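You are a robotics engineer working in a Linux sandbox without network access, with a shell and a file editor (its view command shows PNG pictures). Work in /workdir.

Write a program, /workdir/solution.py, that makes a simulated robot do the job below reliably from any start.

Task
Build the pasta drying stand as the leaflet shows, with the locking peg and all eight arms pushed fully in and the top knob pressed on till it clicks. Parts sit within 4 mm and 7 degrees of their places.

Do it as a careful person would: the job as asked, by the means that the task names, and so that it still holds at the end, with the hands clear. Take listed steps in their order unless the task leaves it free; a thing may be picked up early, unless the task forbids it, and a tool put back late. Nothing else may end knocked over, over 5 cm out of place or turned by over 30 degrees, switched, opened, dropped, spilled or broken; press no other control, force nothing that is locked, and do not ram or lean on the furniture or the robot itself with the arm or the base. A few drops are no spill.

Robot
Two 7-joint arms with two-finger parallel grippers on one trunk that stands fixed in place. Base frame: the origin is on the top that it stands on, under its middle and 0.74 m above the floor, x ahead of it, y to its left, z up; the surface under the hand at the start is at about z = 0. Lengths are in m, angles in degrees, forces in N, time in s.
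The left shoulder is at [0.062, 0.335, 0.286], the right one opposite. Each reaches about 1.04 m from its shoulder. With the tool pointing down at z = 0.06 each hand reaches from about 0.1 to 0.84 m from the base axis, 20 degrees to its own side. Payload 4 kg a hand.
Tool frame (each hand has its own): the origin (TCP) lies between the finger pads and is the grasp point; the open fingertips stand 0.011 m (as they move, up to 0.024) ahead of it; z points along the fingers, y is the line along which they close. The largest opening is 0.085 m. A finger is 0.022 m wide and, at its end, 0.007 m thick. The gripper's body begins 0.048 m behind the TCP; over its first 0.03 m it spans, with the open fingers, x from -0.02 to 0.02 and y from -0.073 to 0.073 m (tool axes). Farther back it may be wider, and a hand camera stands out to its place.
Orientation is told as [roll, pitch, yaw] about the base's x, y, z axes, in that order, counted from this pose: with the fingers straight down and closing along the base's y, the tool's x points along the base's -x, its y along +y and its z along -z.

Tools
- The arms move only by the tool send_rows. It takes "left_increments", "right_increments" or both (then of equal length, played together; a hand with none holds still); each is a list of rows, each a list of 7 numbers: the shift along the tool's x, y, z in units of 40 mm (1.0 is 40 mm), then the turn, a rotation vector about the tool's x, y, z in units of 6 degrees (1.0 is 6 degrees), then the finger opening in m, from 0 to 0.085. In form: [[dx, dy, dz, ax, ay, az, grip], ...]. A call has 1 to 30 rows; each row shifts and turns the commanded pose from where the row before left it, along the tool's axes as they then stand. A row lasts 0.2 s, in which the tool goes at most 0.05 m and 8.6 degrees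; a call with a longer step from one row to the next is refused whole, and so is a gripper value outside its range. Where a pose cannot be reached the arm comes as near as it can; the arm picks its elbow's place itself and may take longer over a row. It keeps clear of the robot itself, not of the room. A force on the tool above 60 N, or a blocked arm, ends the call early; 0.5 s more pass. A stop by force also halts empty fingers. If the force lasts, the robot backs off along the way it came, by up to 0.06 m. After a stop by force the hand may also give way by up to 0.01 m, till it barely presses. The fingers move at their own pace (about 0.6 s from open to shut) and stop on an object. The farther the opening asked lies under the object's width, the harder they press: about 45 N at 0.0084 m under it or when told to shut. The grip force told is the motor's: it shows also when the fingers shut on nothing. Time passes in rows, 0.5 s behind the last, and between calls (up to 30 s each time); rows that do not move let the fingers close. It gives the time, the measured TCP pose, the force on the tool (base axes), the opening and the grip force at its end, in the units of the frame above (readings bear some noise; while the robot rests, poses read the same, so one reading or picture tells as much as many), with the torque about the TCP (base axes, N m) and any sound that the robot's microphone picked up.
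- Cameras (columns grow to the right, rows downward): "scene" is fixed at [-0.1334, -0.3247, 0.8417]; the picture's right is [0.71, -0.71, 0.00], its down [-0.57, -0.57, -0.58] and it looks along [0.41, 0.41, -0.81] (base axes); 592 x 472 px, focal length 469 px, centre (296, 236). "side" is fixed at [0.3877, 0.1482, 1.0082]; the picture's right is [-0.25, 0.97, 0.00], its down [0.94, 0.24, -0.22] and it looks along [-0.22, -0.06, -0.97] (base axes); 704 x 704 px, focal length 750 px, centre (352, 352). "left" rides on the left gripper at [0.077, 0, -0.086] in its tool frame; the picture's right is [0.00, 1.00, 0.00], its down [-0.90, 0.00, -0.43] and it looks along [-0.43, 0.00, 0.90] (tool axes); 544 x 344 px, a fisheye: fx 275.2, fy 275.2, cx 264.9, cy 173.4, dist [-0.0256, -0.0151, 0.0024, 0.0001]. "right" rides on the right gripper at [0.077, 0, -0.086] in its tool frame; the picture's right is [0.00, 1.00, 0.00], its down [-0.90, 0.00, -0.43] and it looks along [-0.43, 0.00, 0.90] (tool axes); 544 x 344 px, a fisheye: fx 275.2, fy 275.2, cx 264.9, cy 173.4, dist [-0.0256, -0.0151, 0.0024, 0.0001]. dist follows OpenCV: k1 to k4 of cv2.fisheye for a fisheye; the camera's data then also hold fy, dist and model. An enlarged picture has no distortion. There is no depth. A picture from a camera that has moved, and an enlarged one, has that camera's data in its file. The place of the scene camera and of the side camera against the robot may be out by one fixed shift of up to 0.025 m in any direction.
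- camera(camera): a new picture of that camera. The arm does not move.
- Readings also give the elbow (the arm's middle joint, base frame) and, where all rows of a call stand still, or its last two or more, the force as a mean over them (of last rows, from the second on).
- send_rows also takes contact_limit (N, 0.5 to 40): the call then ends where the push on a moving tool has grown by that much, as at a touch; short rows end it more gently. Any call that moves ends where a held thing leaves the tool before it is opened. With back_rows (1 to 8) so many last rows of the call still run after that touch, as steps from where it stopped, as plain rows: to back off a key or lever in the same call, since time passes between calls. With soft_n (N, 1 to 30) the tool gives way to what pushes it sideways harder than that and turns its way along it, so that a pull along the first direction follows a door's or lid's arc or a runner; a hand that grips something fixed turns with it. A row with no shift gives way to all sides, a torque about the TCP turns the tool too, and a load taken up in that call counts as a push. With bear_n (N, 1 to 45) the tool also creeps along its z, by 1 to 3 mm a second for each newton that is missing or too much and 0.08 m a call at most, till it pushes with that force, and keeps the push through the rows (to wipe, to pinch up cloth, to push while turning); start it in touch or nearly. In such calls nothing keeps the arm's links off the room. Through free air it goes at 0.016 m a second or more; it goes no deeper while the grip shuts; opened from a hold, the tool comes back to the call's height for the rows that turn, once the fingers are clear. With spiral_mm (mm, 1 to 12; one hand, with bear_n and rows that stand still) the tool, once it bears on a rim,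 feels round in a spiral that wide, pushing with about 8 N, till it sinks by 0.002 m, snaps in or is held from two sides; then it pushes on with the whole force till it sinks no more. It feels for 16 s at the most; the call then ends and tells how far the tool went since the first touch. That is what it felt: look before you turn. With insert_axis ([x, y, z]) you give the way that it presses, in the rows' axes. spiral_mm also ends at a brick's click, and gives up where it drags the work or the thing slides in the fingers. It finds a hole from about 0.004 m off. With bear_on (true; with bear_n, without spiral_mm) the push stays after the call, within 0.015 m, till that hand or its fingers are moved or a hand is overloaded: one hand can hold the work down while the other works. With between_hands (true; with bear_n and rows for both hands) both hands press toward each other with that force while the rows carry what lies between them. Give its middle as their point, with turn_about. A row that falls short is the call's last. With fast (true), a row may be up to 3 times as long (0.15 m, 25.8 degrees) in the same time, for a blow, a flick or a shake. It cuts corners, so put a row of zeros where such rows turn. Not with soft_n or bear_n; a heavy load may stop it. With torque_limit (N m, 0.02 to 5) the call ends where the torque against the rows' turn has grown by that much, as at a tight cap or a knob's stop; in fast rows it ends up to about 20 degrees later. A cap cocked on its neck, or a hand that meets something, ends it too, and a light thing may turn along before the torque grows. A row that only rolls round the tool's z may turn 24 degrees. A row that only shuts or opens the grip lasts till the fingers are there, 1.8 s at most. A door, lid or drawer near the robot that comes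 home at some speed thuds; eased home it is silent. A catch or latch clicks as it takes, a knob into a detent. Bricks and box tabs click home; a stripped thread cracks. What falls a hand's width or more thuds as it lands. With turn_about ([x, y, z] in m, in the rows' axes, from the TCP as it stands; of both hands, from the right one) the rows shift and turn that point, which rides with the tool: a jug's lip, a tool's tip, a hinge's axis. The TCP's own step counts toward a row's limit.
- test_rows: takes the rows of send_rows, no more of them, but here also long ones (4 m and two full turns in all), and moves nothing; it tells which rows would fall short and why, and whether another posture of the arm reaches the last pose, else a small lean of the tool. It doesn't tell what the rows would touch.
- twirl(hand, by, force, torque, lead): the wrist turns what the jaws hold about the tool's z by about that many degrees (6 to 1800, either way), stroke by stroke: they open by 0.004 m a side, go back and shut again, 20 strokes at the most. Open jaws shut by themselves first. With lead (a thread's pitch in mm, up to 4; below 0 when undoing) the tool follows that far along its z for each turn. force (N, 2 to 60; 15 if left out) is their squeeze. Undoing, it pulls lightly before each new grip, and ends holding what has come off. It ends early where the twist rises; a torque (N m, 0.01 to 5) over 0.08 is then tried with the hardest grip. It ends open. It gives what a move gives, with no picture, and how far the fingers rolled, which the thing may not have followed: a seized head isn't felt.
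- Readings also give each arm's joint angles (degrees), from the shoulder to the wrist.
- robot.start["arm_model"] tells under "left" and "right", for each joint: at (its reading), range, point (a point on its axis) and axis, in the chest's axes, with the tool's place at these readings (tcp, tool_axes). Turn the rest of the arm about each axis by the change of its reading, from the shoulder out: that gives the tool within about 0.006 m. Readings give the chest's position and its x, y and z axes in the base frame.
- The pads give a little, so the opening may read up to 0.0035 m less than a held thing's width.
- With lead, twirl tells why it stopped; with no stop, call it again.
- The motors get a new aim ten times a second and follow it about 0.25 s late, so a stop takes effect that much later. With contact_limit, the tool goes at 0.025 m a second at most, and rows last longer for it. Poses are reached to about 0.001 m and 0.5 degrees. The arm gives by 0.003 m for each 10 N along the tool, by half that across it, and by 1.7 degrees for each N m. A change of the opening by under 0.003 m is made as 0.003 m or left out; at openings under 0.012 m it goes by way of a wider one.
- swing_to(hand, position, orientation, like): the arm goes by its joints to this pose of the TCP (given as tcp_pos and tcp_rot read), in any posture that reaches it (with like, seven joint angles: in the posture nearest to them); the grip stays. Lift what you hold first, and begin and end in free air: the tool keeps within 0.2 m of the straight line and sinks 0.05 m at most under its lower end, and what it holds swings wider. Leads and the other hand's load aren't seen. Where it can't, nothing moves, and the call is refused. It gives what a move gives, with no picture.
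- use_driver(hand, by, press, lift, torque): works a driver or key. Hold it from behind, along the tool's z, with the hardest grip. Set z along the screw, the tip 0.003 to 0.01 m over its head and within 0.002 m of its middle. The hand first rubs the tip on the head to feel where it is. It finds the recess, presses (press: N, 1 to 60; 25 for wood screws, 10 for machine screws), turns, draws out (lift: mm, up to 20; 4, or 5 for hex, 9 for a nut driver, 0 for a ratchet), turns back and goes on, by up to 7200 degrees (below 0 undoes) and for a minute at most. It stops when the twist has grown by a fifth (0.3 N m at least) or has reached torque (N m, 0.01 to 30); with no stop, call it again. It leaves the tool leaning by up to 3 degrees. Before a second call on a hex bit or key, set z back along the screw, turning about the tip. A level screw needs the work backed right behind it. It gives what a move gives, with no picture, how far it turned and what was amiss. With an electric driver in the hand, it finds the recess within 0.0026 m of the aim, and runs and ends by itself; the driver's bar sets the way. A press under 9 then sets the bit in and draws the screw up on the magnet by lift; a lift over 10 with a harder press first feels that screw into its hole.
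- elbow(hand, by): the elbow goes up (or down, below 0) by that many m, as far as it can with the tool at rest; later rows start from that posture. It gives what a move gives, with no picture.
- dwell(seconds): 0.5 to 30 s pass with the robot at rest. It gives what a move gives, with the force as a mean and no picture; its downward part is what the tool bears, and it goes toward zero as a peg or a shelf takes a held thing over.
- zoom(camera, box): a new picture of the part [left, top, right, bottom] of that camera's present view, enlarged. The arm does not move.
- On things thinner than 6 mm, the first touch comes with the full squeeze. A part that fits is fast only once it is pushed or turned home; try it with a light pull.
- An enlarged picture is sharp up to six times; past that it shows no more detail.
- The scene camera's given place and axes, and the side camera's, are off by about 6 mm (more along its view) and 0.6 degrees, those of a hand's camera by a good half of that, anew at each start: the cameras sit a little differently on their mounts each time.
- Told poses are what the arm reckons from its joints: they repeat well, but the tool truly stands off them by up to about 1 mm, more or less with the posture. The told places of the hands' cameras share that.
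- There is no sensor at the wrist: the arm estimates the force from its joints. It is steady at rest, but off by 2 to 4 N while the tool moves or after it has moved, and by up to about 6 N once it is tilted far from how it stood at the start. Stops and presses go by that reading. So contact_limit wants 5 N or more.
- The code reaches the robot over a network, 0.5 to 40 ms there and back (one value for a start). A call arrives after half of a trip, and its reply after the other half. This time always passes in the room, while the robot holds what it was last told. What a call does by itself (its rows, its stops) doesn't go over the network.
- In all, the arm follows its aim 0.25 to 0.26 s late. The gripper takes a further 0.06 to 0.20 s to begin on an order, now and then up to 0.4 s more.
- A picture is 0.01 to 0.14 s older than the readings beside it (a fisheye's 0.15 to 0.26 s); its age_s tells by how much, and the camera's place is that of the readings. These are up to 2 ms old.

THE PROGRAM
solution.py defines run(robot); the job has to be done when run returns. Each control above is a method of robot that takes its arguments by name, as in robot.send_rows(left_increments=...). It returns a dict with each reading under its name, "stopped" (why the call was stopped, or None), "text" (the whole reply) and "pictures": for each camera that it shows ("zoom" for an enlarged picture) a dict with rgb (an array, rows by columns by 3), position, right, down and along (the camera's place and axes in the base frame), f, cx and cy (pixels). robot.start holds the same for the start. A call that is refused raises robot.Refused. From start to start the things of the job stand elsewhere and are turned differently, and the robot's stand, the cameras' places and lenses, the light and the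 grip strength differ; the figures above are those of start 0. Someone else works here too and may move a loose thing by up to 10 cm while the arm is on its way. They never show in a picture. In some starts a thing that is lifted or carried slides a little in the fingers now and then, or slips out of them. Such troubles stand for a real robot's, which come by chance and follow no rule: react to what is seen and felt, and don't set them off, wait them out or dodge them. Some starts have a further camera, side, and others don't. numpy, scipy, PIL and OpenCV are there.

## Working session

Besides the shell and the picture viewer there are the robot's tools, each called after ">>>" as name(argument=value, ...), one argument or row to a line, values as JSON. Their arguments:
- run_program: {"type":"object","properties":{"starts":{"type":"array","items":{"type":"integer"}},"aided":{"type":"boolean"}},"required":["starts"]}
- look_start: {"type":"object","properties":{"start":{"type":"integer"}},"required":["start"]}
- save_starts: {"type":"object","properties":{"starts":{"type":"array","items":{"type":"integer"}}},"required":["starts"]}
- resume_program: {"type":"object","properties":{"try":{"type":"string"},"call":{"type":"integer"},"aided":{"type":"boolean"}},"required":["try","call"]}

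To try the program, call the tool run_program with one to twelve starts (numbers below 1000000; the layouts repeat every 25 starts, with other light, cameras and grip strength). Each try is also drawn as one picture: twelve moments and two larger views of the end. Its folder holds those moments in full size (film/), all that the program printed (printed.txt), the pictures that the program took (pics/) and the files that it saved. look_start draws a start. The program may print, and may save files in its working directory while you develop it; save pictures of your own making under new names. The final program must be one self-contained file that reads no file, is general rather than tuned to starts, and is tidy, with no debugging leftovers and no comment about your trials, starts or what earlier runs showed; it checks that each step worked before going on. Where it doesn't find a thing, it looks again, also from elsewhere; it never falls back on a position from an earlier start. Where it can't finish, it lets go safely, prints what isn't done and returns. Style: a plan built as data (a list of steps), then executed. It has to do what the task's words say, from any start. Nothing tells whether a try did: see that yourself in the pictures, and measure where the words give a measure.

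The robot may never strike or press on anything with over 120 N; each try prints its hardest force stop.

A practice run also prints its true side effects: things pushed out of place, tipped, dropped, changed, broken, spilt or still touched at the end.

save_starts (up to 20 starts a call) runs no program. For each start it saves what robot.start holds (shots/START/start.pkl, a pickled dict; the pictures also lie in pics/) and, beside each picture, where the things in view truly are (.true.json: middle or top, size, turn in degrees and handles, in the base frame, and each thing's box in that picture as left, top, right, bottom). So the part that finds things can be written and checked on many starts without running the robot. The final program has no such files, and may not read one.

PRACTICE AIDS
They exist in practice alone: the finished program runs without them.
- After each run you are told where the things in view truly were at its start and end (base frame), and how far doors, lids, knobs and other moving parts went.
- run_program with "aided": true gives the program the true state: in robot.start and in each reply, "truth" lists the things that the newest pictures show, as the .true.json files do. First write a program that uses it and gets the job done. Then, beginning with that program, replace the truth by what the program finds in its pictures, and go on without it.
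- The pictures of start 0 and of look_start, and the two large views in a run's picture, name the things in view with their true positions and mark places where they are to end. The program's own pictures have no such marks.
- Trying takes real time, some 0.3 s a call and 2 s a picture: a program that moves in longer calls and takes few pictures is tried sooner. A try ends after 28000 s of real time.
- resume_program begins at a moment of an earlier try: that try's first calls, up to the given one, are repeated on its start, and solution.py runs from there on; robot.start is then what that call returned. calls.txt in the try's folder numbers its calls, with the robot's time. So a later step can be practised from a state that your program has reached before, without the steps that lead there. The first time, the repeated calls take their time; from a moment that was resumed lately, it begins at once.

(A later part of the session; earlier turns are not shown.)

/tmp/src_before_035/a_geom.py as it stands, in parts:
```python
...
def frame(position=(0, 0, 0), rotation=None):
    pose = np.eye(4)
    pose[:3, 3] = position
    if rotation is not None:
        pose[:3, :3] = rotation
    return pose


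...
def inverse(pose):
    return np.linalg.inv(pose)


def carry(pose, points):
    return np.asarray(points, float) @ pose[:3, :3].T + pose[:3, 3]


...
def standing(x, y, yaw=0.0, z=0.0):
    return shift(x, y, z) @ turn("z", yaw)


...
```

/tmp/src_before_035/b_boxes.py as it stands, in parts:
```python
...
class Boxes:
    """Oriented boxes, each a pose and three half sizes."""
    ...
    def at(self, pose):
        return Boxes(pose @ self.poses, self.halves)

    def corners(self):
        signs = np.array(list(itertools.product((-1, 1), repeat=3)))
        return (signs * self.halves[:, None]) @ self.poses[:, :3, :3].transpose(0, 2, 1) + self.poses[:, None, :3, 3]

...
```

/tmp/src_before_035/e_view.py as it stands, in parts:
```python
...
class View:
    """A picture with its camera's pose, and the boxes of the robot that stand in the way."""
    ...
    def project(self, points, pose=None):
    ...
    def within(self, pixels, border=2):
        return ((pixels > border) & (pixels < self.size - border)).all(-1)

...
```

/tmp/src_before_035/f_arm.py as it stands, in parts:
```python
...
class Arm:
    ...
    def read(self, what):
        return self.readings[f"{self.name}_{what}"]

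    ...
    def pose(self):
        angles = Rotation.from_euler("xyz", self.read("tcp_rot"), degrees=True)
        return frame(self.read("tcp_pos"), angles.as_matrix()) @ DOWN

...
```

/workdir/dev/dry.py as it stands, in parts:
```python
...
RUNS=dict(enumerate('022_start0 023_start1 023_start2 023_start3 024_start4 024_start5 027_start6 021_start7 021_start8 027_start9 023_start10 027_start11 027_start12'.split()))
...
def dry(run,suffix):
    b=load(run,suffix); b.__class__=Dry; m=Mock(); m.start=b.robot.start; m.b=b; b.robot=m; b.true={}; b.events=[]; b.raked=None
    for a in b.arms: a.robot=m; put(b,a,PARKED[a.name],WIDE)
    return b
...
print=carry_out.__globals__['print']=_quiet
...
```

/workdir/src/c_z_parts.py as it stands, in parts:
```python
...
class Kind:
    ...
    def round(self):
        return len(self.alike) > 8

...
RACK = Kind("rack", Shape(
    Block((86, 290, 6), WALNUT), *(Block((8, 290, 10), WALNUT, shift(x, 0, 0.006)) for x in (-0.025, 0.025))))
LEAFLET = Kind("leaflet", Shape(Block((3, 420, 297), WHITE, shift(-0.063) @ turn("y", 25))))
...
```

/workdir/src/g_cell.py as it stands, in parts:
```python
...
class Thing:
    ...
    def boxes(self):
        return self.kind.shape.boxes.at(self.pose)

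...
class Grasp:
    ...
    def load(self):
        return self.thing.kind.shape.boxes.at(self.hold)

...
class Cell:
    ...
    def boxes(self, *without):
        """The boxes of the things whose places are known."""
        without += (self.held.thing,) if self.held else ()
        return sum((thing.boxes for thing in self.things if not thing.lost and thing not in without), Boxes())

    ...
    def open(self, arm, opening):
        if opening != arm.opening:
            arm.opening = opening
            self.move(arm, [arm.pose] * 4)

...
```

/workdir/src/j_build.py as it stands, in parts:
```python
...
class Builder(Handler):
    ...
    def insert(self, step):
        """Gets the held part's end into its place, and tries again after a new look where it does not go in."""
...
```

View /tmp/a.png

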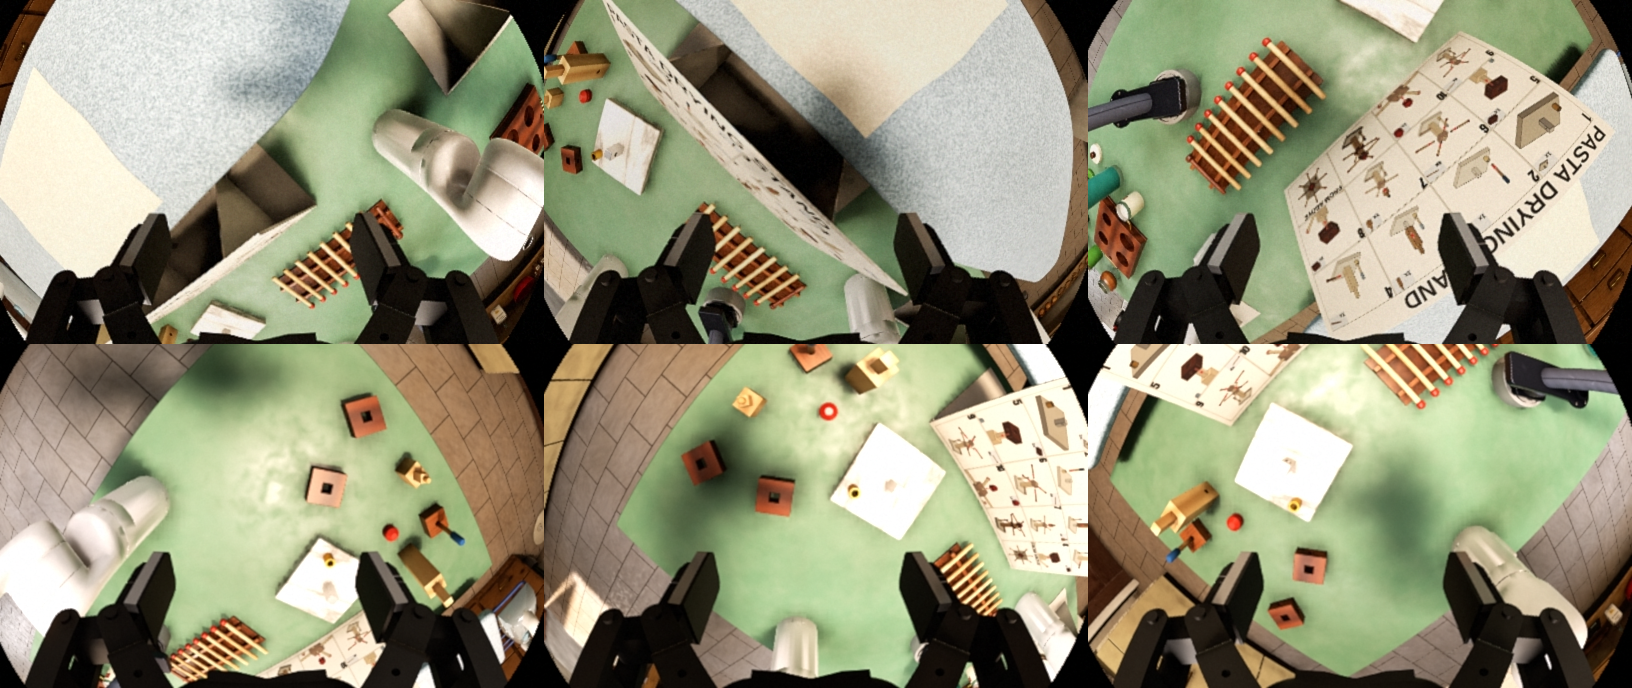

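View /tmp/b.png

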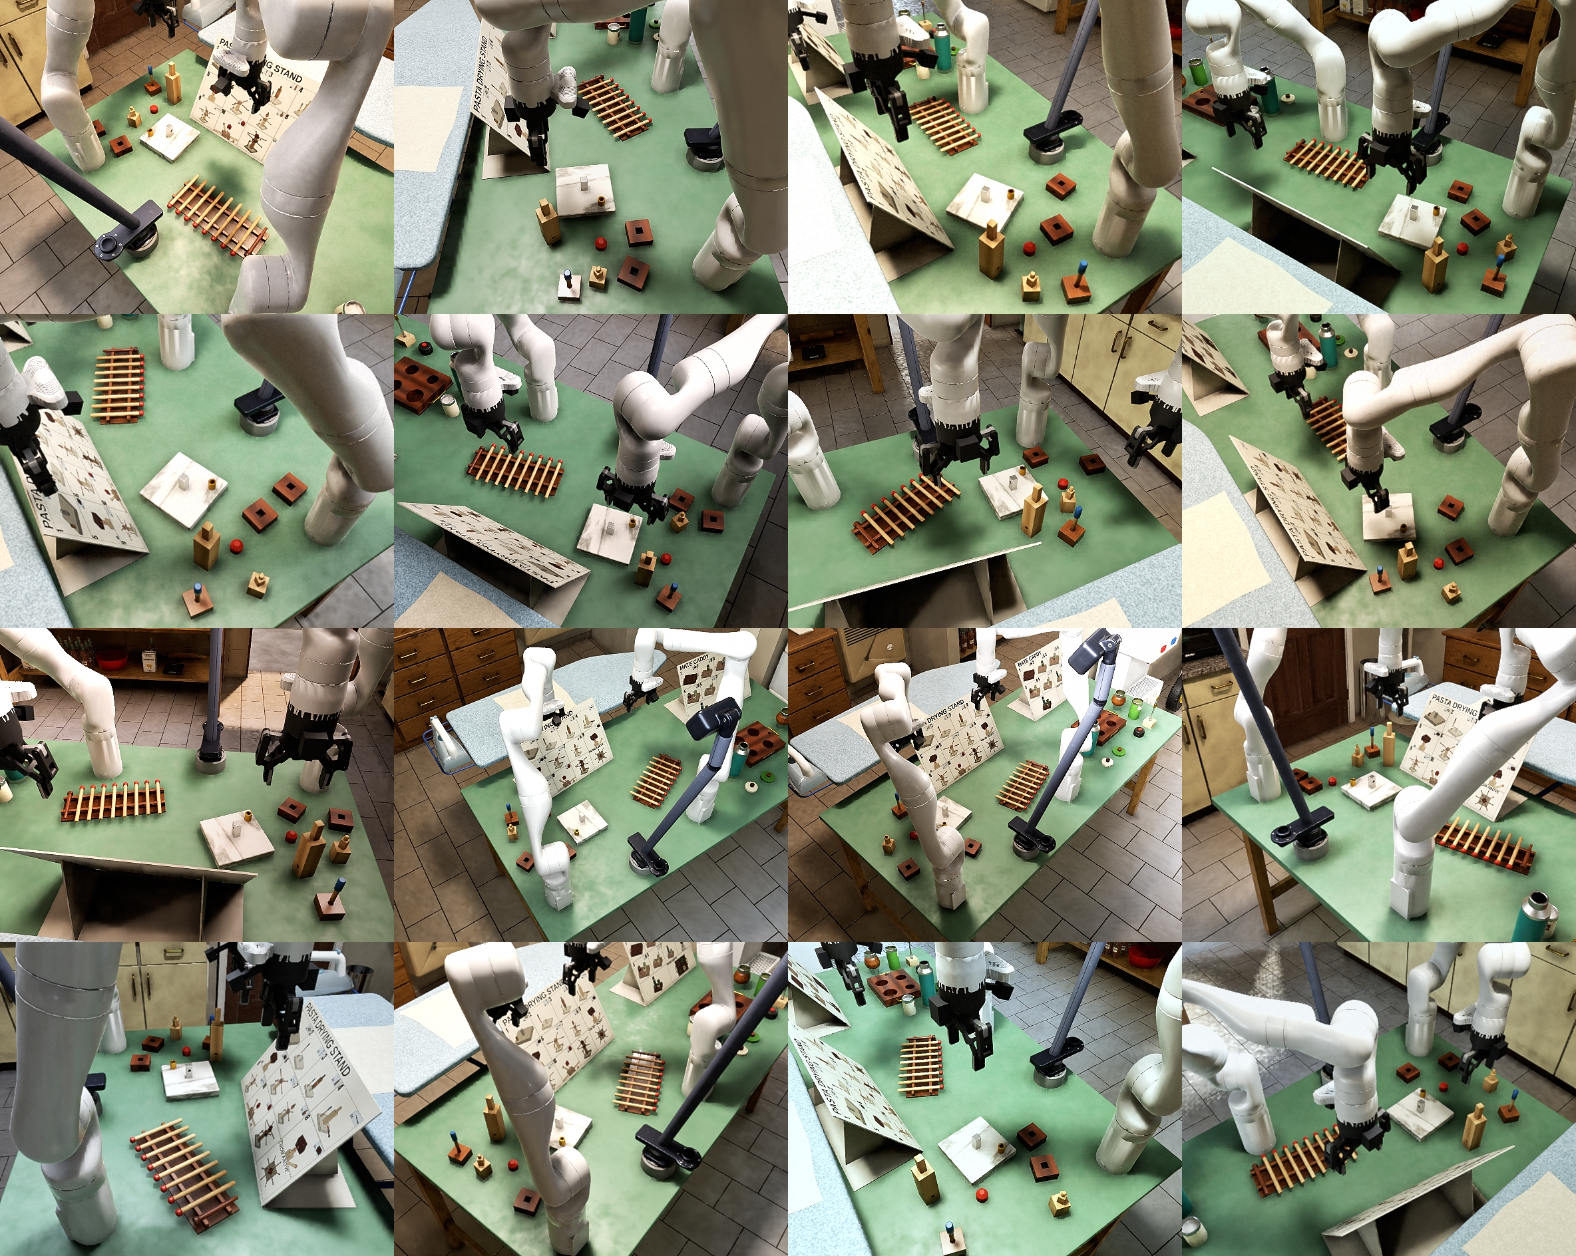

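```bash
cd /workdir && cat > /tmp/lay2.py <<'E'
import sys,json; sys.path.insert(0,'/workdir/dev')
exec(open('/workdir/dev/dry.py').read())
for L in range(13):
    b=dry(RUNS[L],'keep_top_knob_within_reach')
    lf=next(t for t in b.things if t.kind is LEAFLET); I=inverse(lf.pose); seen={}
    for f in glob.glob(f'/workdir/shots/{L}/pics/*.true.json'):
        d=json.load(open(f)); d=d if isinstance(d,list) else d.get('things',d)
        for t in d:
            if t['name'] not in KN and 'centre' in t: seen[t['name'],tuple(t['centre'])]=t
    rack=next(t for t in b.things if t.kind is RACK)
    print(L,'rack ymin %.0f'%(rack.boxes.at(I).corners()[...,1].min()*1e3),'robot',(I[:2,3]*1e3).round(),[(n,(carry(I,c)*1e3).round().astype(int).tolist(),t.get('foot_top_z')) for (n,c),t in sorted(seen.items(),key=lambda e:-carry(I,e[0][1])[1])][:4],real=1)
print(d[0],real=1)
E
OMP_NUM_THREADS=1 python3 /tmp/lay2.py; cat runs/037_start16/pics/008_right.json
```

```text
0 rack ymin -263 robot [-497.    4.] []
1 rack ymin -180 robot [-523.  216.] []
2 rack ymin -378 robot [-450.   51.] []
3 rack ymin -338 robot [-499.   54.] []
4 rack ymin -441 robot [-481.   19.] []
5 rack ymin -299 robot [-540.  131.] []
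6 rack ymin -146 robot [-471.   98.] []
7 rack ymin -431 robot [-537.  -25.] []
8 rack ymin -318 robot [-507.   88.] []
9 rack ymin -422 robot [-527.   59.] []
10 rack ymin -240 robot [-506.  153.] []
11 rack ymin -400 robot [-552.   66.] []
12 rack ymin -263 robot [-501.   77.] []
{'name': 'marble base', 'centre': [0.296, 0.09, 0.034], 'size': [0.15, 0.15, 0.068], 'yaw': -87.0, 'tilt': 0, 'foot_top_z': [0.0, 0.068], 'box': [136, -59, 294, 71]}
{"position": [0.2995, -0.4292, 0.4515], "right": [-1.0, 0.0041, 0.0033], "down": [0.0049, 0.9344, 0.3562], "along": [-0.0016, 0.3562, -0.9344], "f": 275.2, "cx": 264.9, "cy": 173.4, "fy": 275.2, "dist": [-0.0256, -0.0151, 0.0024, 0.0001], "model": "fisheye", "age_s": 0.236}
```

```bash
cd /workdir && cat > /tmp/lay3.py <<'E'
import sys,json; sys.path.insert(0,'/workdir/dev')
exec(open('/workdir/dev/dry.py').read())
def vw(f):
    d=json.load(open(f[:-3]+'json')); d['rgb']=cv2.imread(f)[:,:,::-1].copy()
    return View(d,frame(d['position'],Rotation.from_matrix(np.c_[d['right'],d['down'],d['along']]).as_matrix()),Boxes())
ims=[]
for L in (1,5,7,9,10,12,2,16):
    if L==16: lp=standing(.385,-.12,-45); fs=['runs/037_start16/pics/%s.png'%n for n in('000_side','013_right','024_left','011_right')]
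    else:
        b=dry(RUNS[L],'keep_top_knob_within_reach'); lp=next(t for t in b.things if t.kind is LEAFLET).pose
        fs=[f'shots/{L}/pics/000_scene.png']+sorted(glob.glob(f'runs/{RUNS[L]}/pics/0*_right.png'))[1:4]
    xs=np.arange(.5,-.8,-.003); ys=np.arange(.8,-1.1,-.003); g=np.dstack([*np.meshgrid(xs,ys,indexing='ij'),np.zeros((len(xs),len(ys)))]); P=carry(lp,g.reshape(-1,3)).reshape(g.shape)
    out=np.zeros((*g.shape[:2],3),np.uint8); done=np.zeros(g.shape[:2],bool)
    for f in fs:
        v=vw('/workdir/'+f); px=v.project(P); ok=v.within(px)&((P-v.eye)@v.pose[:3,2]>.1)
        im=cv2.remap(v.rgb,px.astype(np.float32),None,cv2.INTER_LINEAR); m=ok&~done; out[m]=im[m]; done|=ok
    out=np.ascontiguousarray(out[:,:,::-1])
    for y in(-.6,-.5,-.4,0,.6): c=int((.8-y)/.003); cv2.line(out,(c,0),(c,999),(0,255,255),1)
    for x in(-.6,0): c=int((.5-x)/.003); cv2.line(out,(0,c),(999,c),(0,255,255),1)
    cv2.putText(out,str(L),(5,20),0,.7,(0,0,255),2); ims.append(out)
ims.append(ims[0]*0)
cv2.imwrite('/tmp/a.png',np.vstack([np.hstack(ims[i:i+3]) for i in(0,3,6)]))
E
OMP_NUM_THREADS=1 python3 /tmp/lay3.py
```

```text
(no output)
```

View /tmp/a.png

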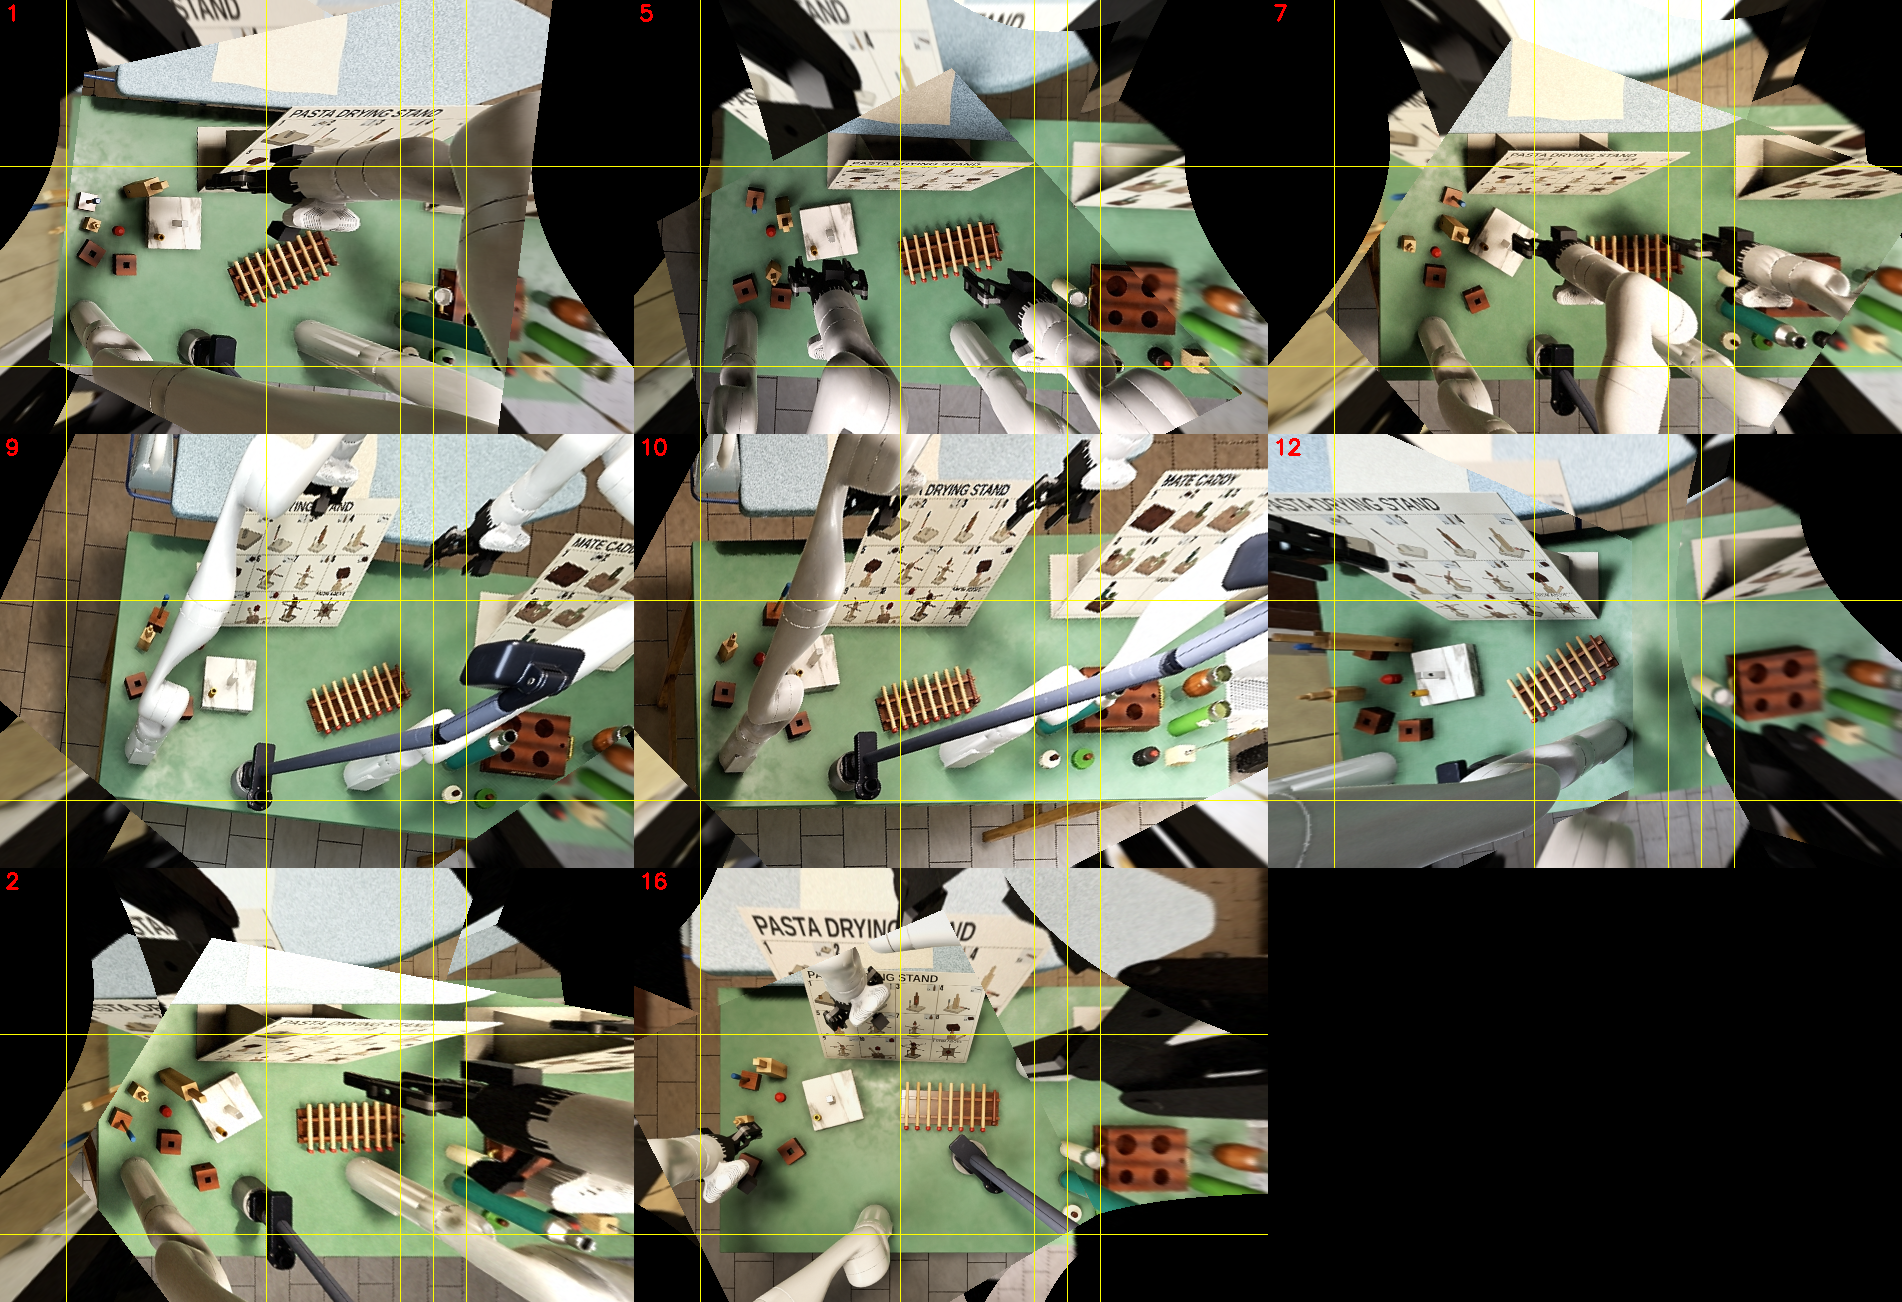

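```bash
cd /workdir && cp -r src /tmp/src_v1 && cat dev/ed.py && cat src/a_geom.py | sed -n 1,98p && grep -n "def flanks" -A28 src/c_shapes.py && grep -n "def clashes" -A10 src/c_shapes.py
```

```text
def edit(p,*pairs):
    p='/workdir/src/'+p if '/' not in p else p; s=open(p).read()
    for a,b in pairs:
        assert s.count(a)==1,(p,s.count(a),a); s=s.replace(a,b)
    open(p,'w').write(s)
def fn(p,name,new):
    p='/workdir/src/'+p; s=open(p).read()
    i=s.index('    def %s('%name); ends=[x for x in (s.find('\n    def ',i+5),s.find('\n    @',i+5),s.find('\n    # ---',i+5),s.find('\n\n\n',i)+1) if x>0]
    j=min(ends) if ends else len(s); open(p,'w').write(s[:i]+new.strip('\n')+'\n'+s[j:])
"""Builds the pasta drying stand with two arms, guided by the hand cameras.

STEPS tells which part goes where, in the leaflet's order, and PLAN lists all the tasks that run() carries out.
The parts are found by their colours and measured by fitting their edges to enlarged pictures. Each one is
measured again in the fingers and in its place; one that slips or has been moved is sought and taken anew.
"""
import contextlib
import functools
import itertools
from dataclasses import dataclass, field

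import cv2
import numpy as np
from scipy.linalg import block_diag
from scipy.spatial.transform import Rotation

MM = 0.001
HANDS = ("left", "right")


class Trouble(Exception):
    """A step did not go as it should."""


class Slip(Exception):
    """The held thing has left the fingers."""


# ---------------------------------------------------------------- poses

def frame(position=(0, 0, 0), rotation=None):
    pose = np.eye(4)
    pose[:3, 3] = position
    if rotation is not None:
        pose[:3, :3] = rotation
    return pose


def shift(x=0.0, y=0.0, z=0.0):
    return frame((x, y, z))


def turn(axis, degrees):
    i, j = {"x": (1, 2), "y": (2, 0), "z": (0, 1)}[axis]
    cos, sin = np.cos(np.radians(degrees)), np.sin(np.radians(degrees))
    pose = np.eye(4)
    pose[i, i], pose[i, j], pose[j, i], pose[j, j] = cos, -sin, sin, cos
    return pose


def inverse(pose):
    return np.linalg.inv(pose)


def carry(pose, points):
    return np.asarray(points, float) @ pose[:3, :3].T + pose[:3, 3]


def from_twist(twist):
    return frame(twist[:3], cv2.Rodrigues(np.array(twist[3:], float))[0])


def to_twist(pose):
    return np.r_[pose[:3, 3], Rotation.from_matrix(pose[:3, :3]).as_rotvec()]


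def apart(a, b):
    """The distance (m) and the angle (degrees) between two poses."""
    twist = to_twist(inverse(a) @ b)
    return np.linalg.norm(twist[:3]), np.degrees(np.linalg.norm(twist[3:]))


def heading(pose):
    return np.degrees(np.arctan2(pose[1, 0], pose[0, 0]))


def wrap(degrees, period=360):
    return (degrees + period / 2) % period - period / 2


def unit(vectors):
    return vectors / np.maximum(np.linalg.norm(vectors, axis=-1, keepdims=True), 1e-12)


def standing(x, y, yaw=0.0, z=0.0):
    return shift(x, y, z) @ turn("z", yaw)


def levelled(pose):
    return standing(*pose[:2, 3], heading(pose))


DOWN = turn("y", 180)


def pointing_down(position, yaw, pitch=0.0):
    """A tool pose; a positive pitch leans the wrist away from the camera's side."""
    return frame(position) @ turn("z", yaw) @ turn("y", pitch) @ DOWN
117:    def flanks(self, rest):
118-        """For the shape at rest: points just inside and just outside its flanks, and their colours."""
119-        inside, outside, colours = [], [], []
120-        for solid, pose in self.solids:
121-            points, normals = carry(rest @ pose, solid.skin[0]), solid.skin[1] @ (rest @ pose)[:3, :3].T
122-            upright, normals = np.abs(normals[:, 2]) < 0.92, unit(normals * (1, 1, 0))
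123-            reach = max(0.004, 0.04 * self.radius) if solid.colour == WHITE else 0.004
124-            inside += list((points - 0.7 * reach * normals)[upright])
125-            outside += list((points + 1.1 * reach * normals)[upright])
126-            colours += [solid.colour] * upright.sum()
127-        return np.array(inside), np.array(outside), np.array(colours)
103:    def clashes(self, pose, boxes):
104-        """Whether the shape would lie more in the boxes than beside them."""
105-        return self.boxes.at(pose).gap(boxes) < -max(0.005, 0.55 * self.thickness)
106-
107-    def edges(self, eye):
108-        """Points and directions of the edges that the shape does not hide from the eye itself."""
109-        found = []
110-        for k, (solid, pose) in enumerate(self.solids):
111-            points, along = solid.edges(carry(inverse(pose), eye))
112-            found.append((carry(pose, points), along @ pose[:3, :3].T, np.full(len(points), k)))
113-        points, along, owners = map(np.concatenate, zip(*found))
```

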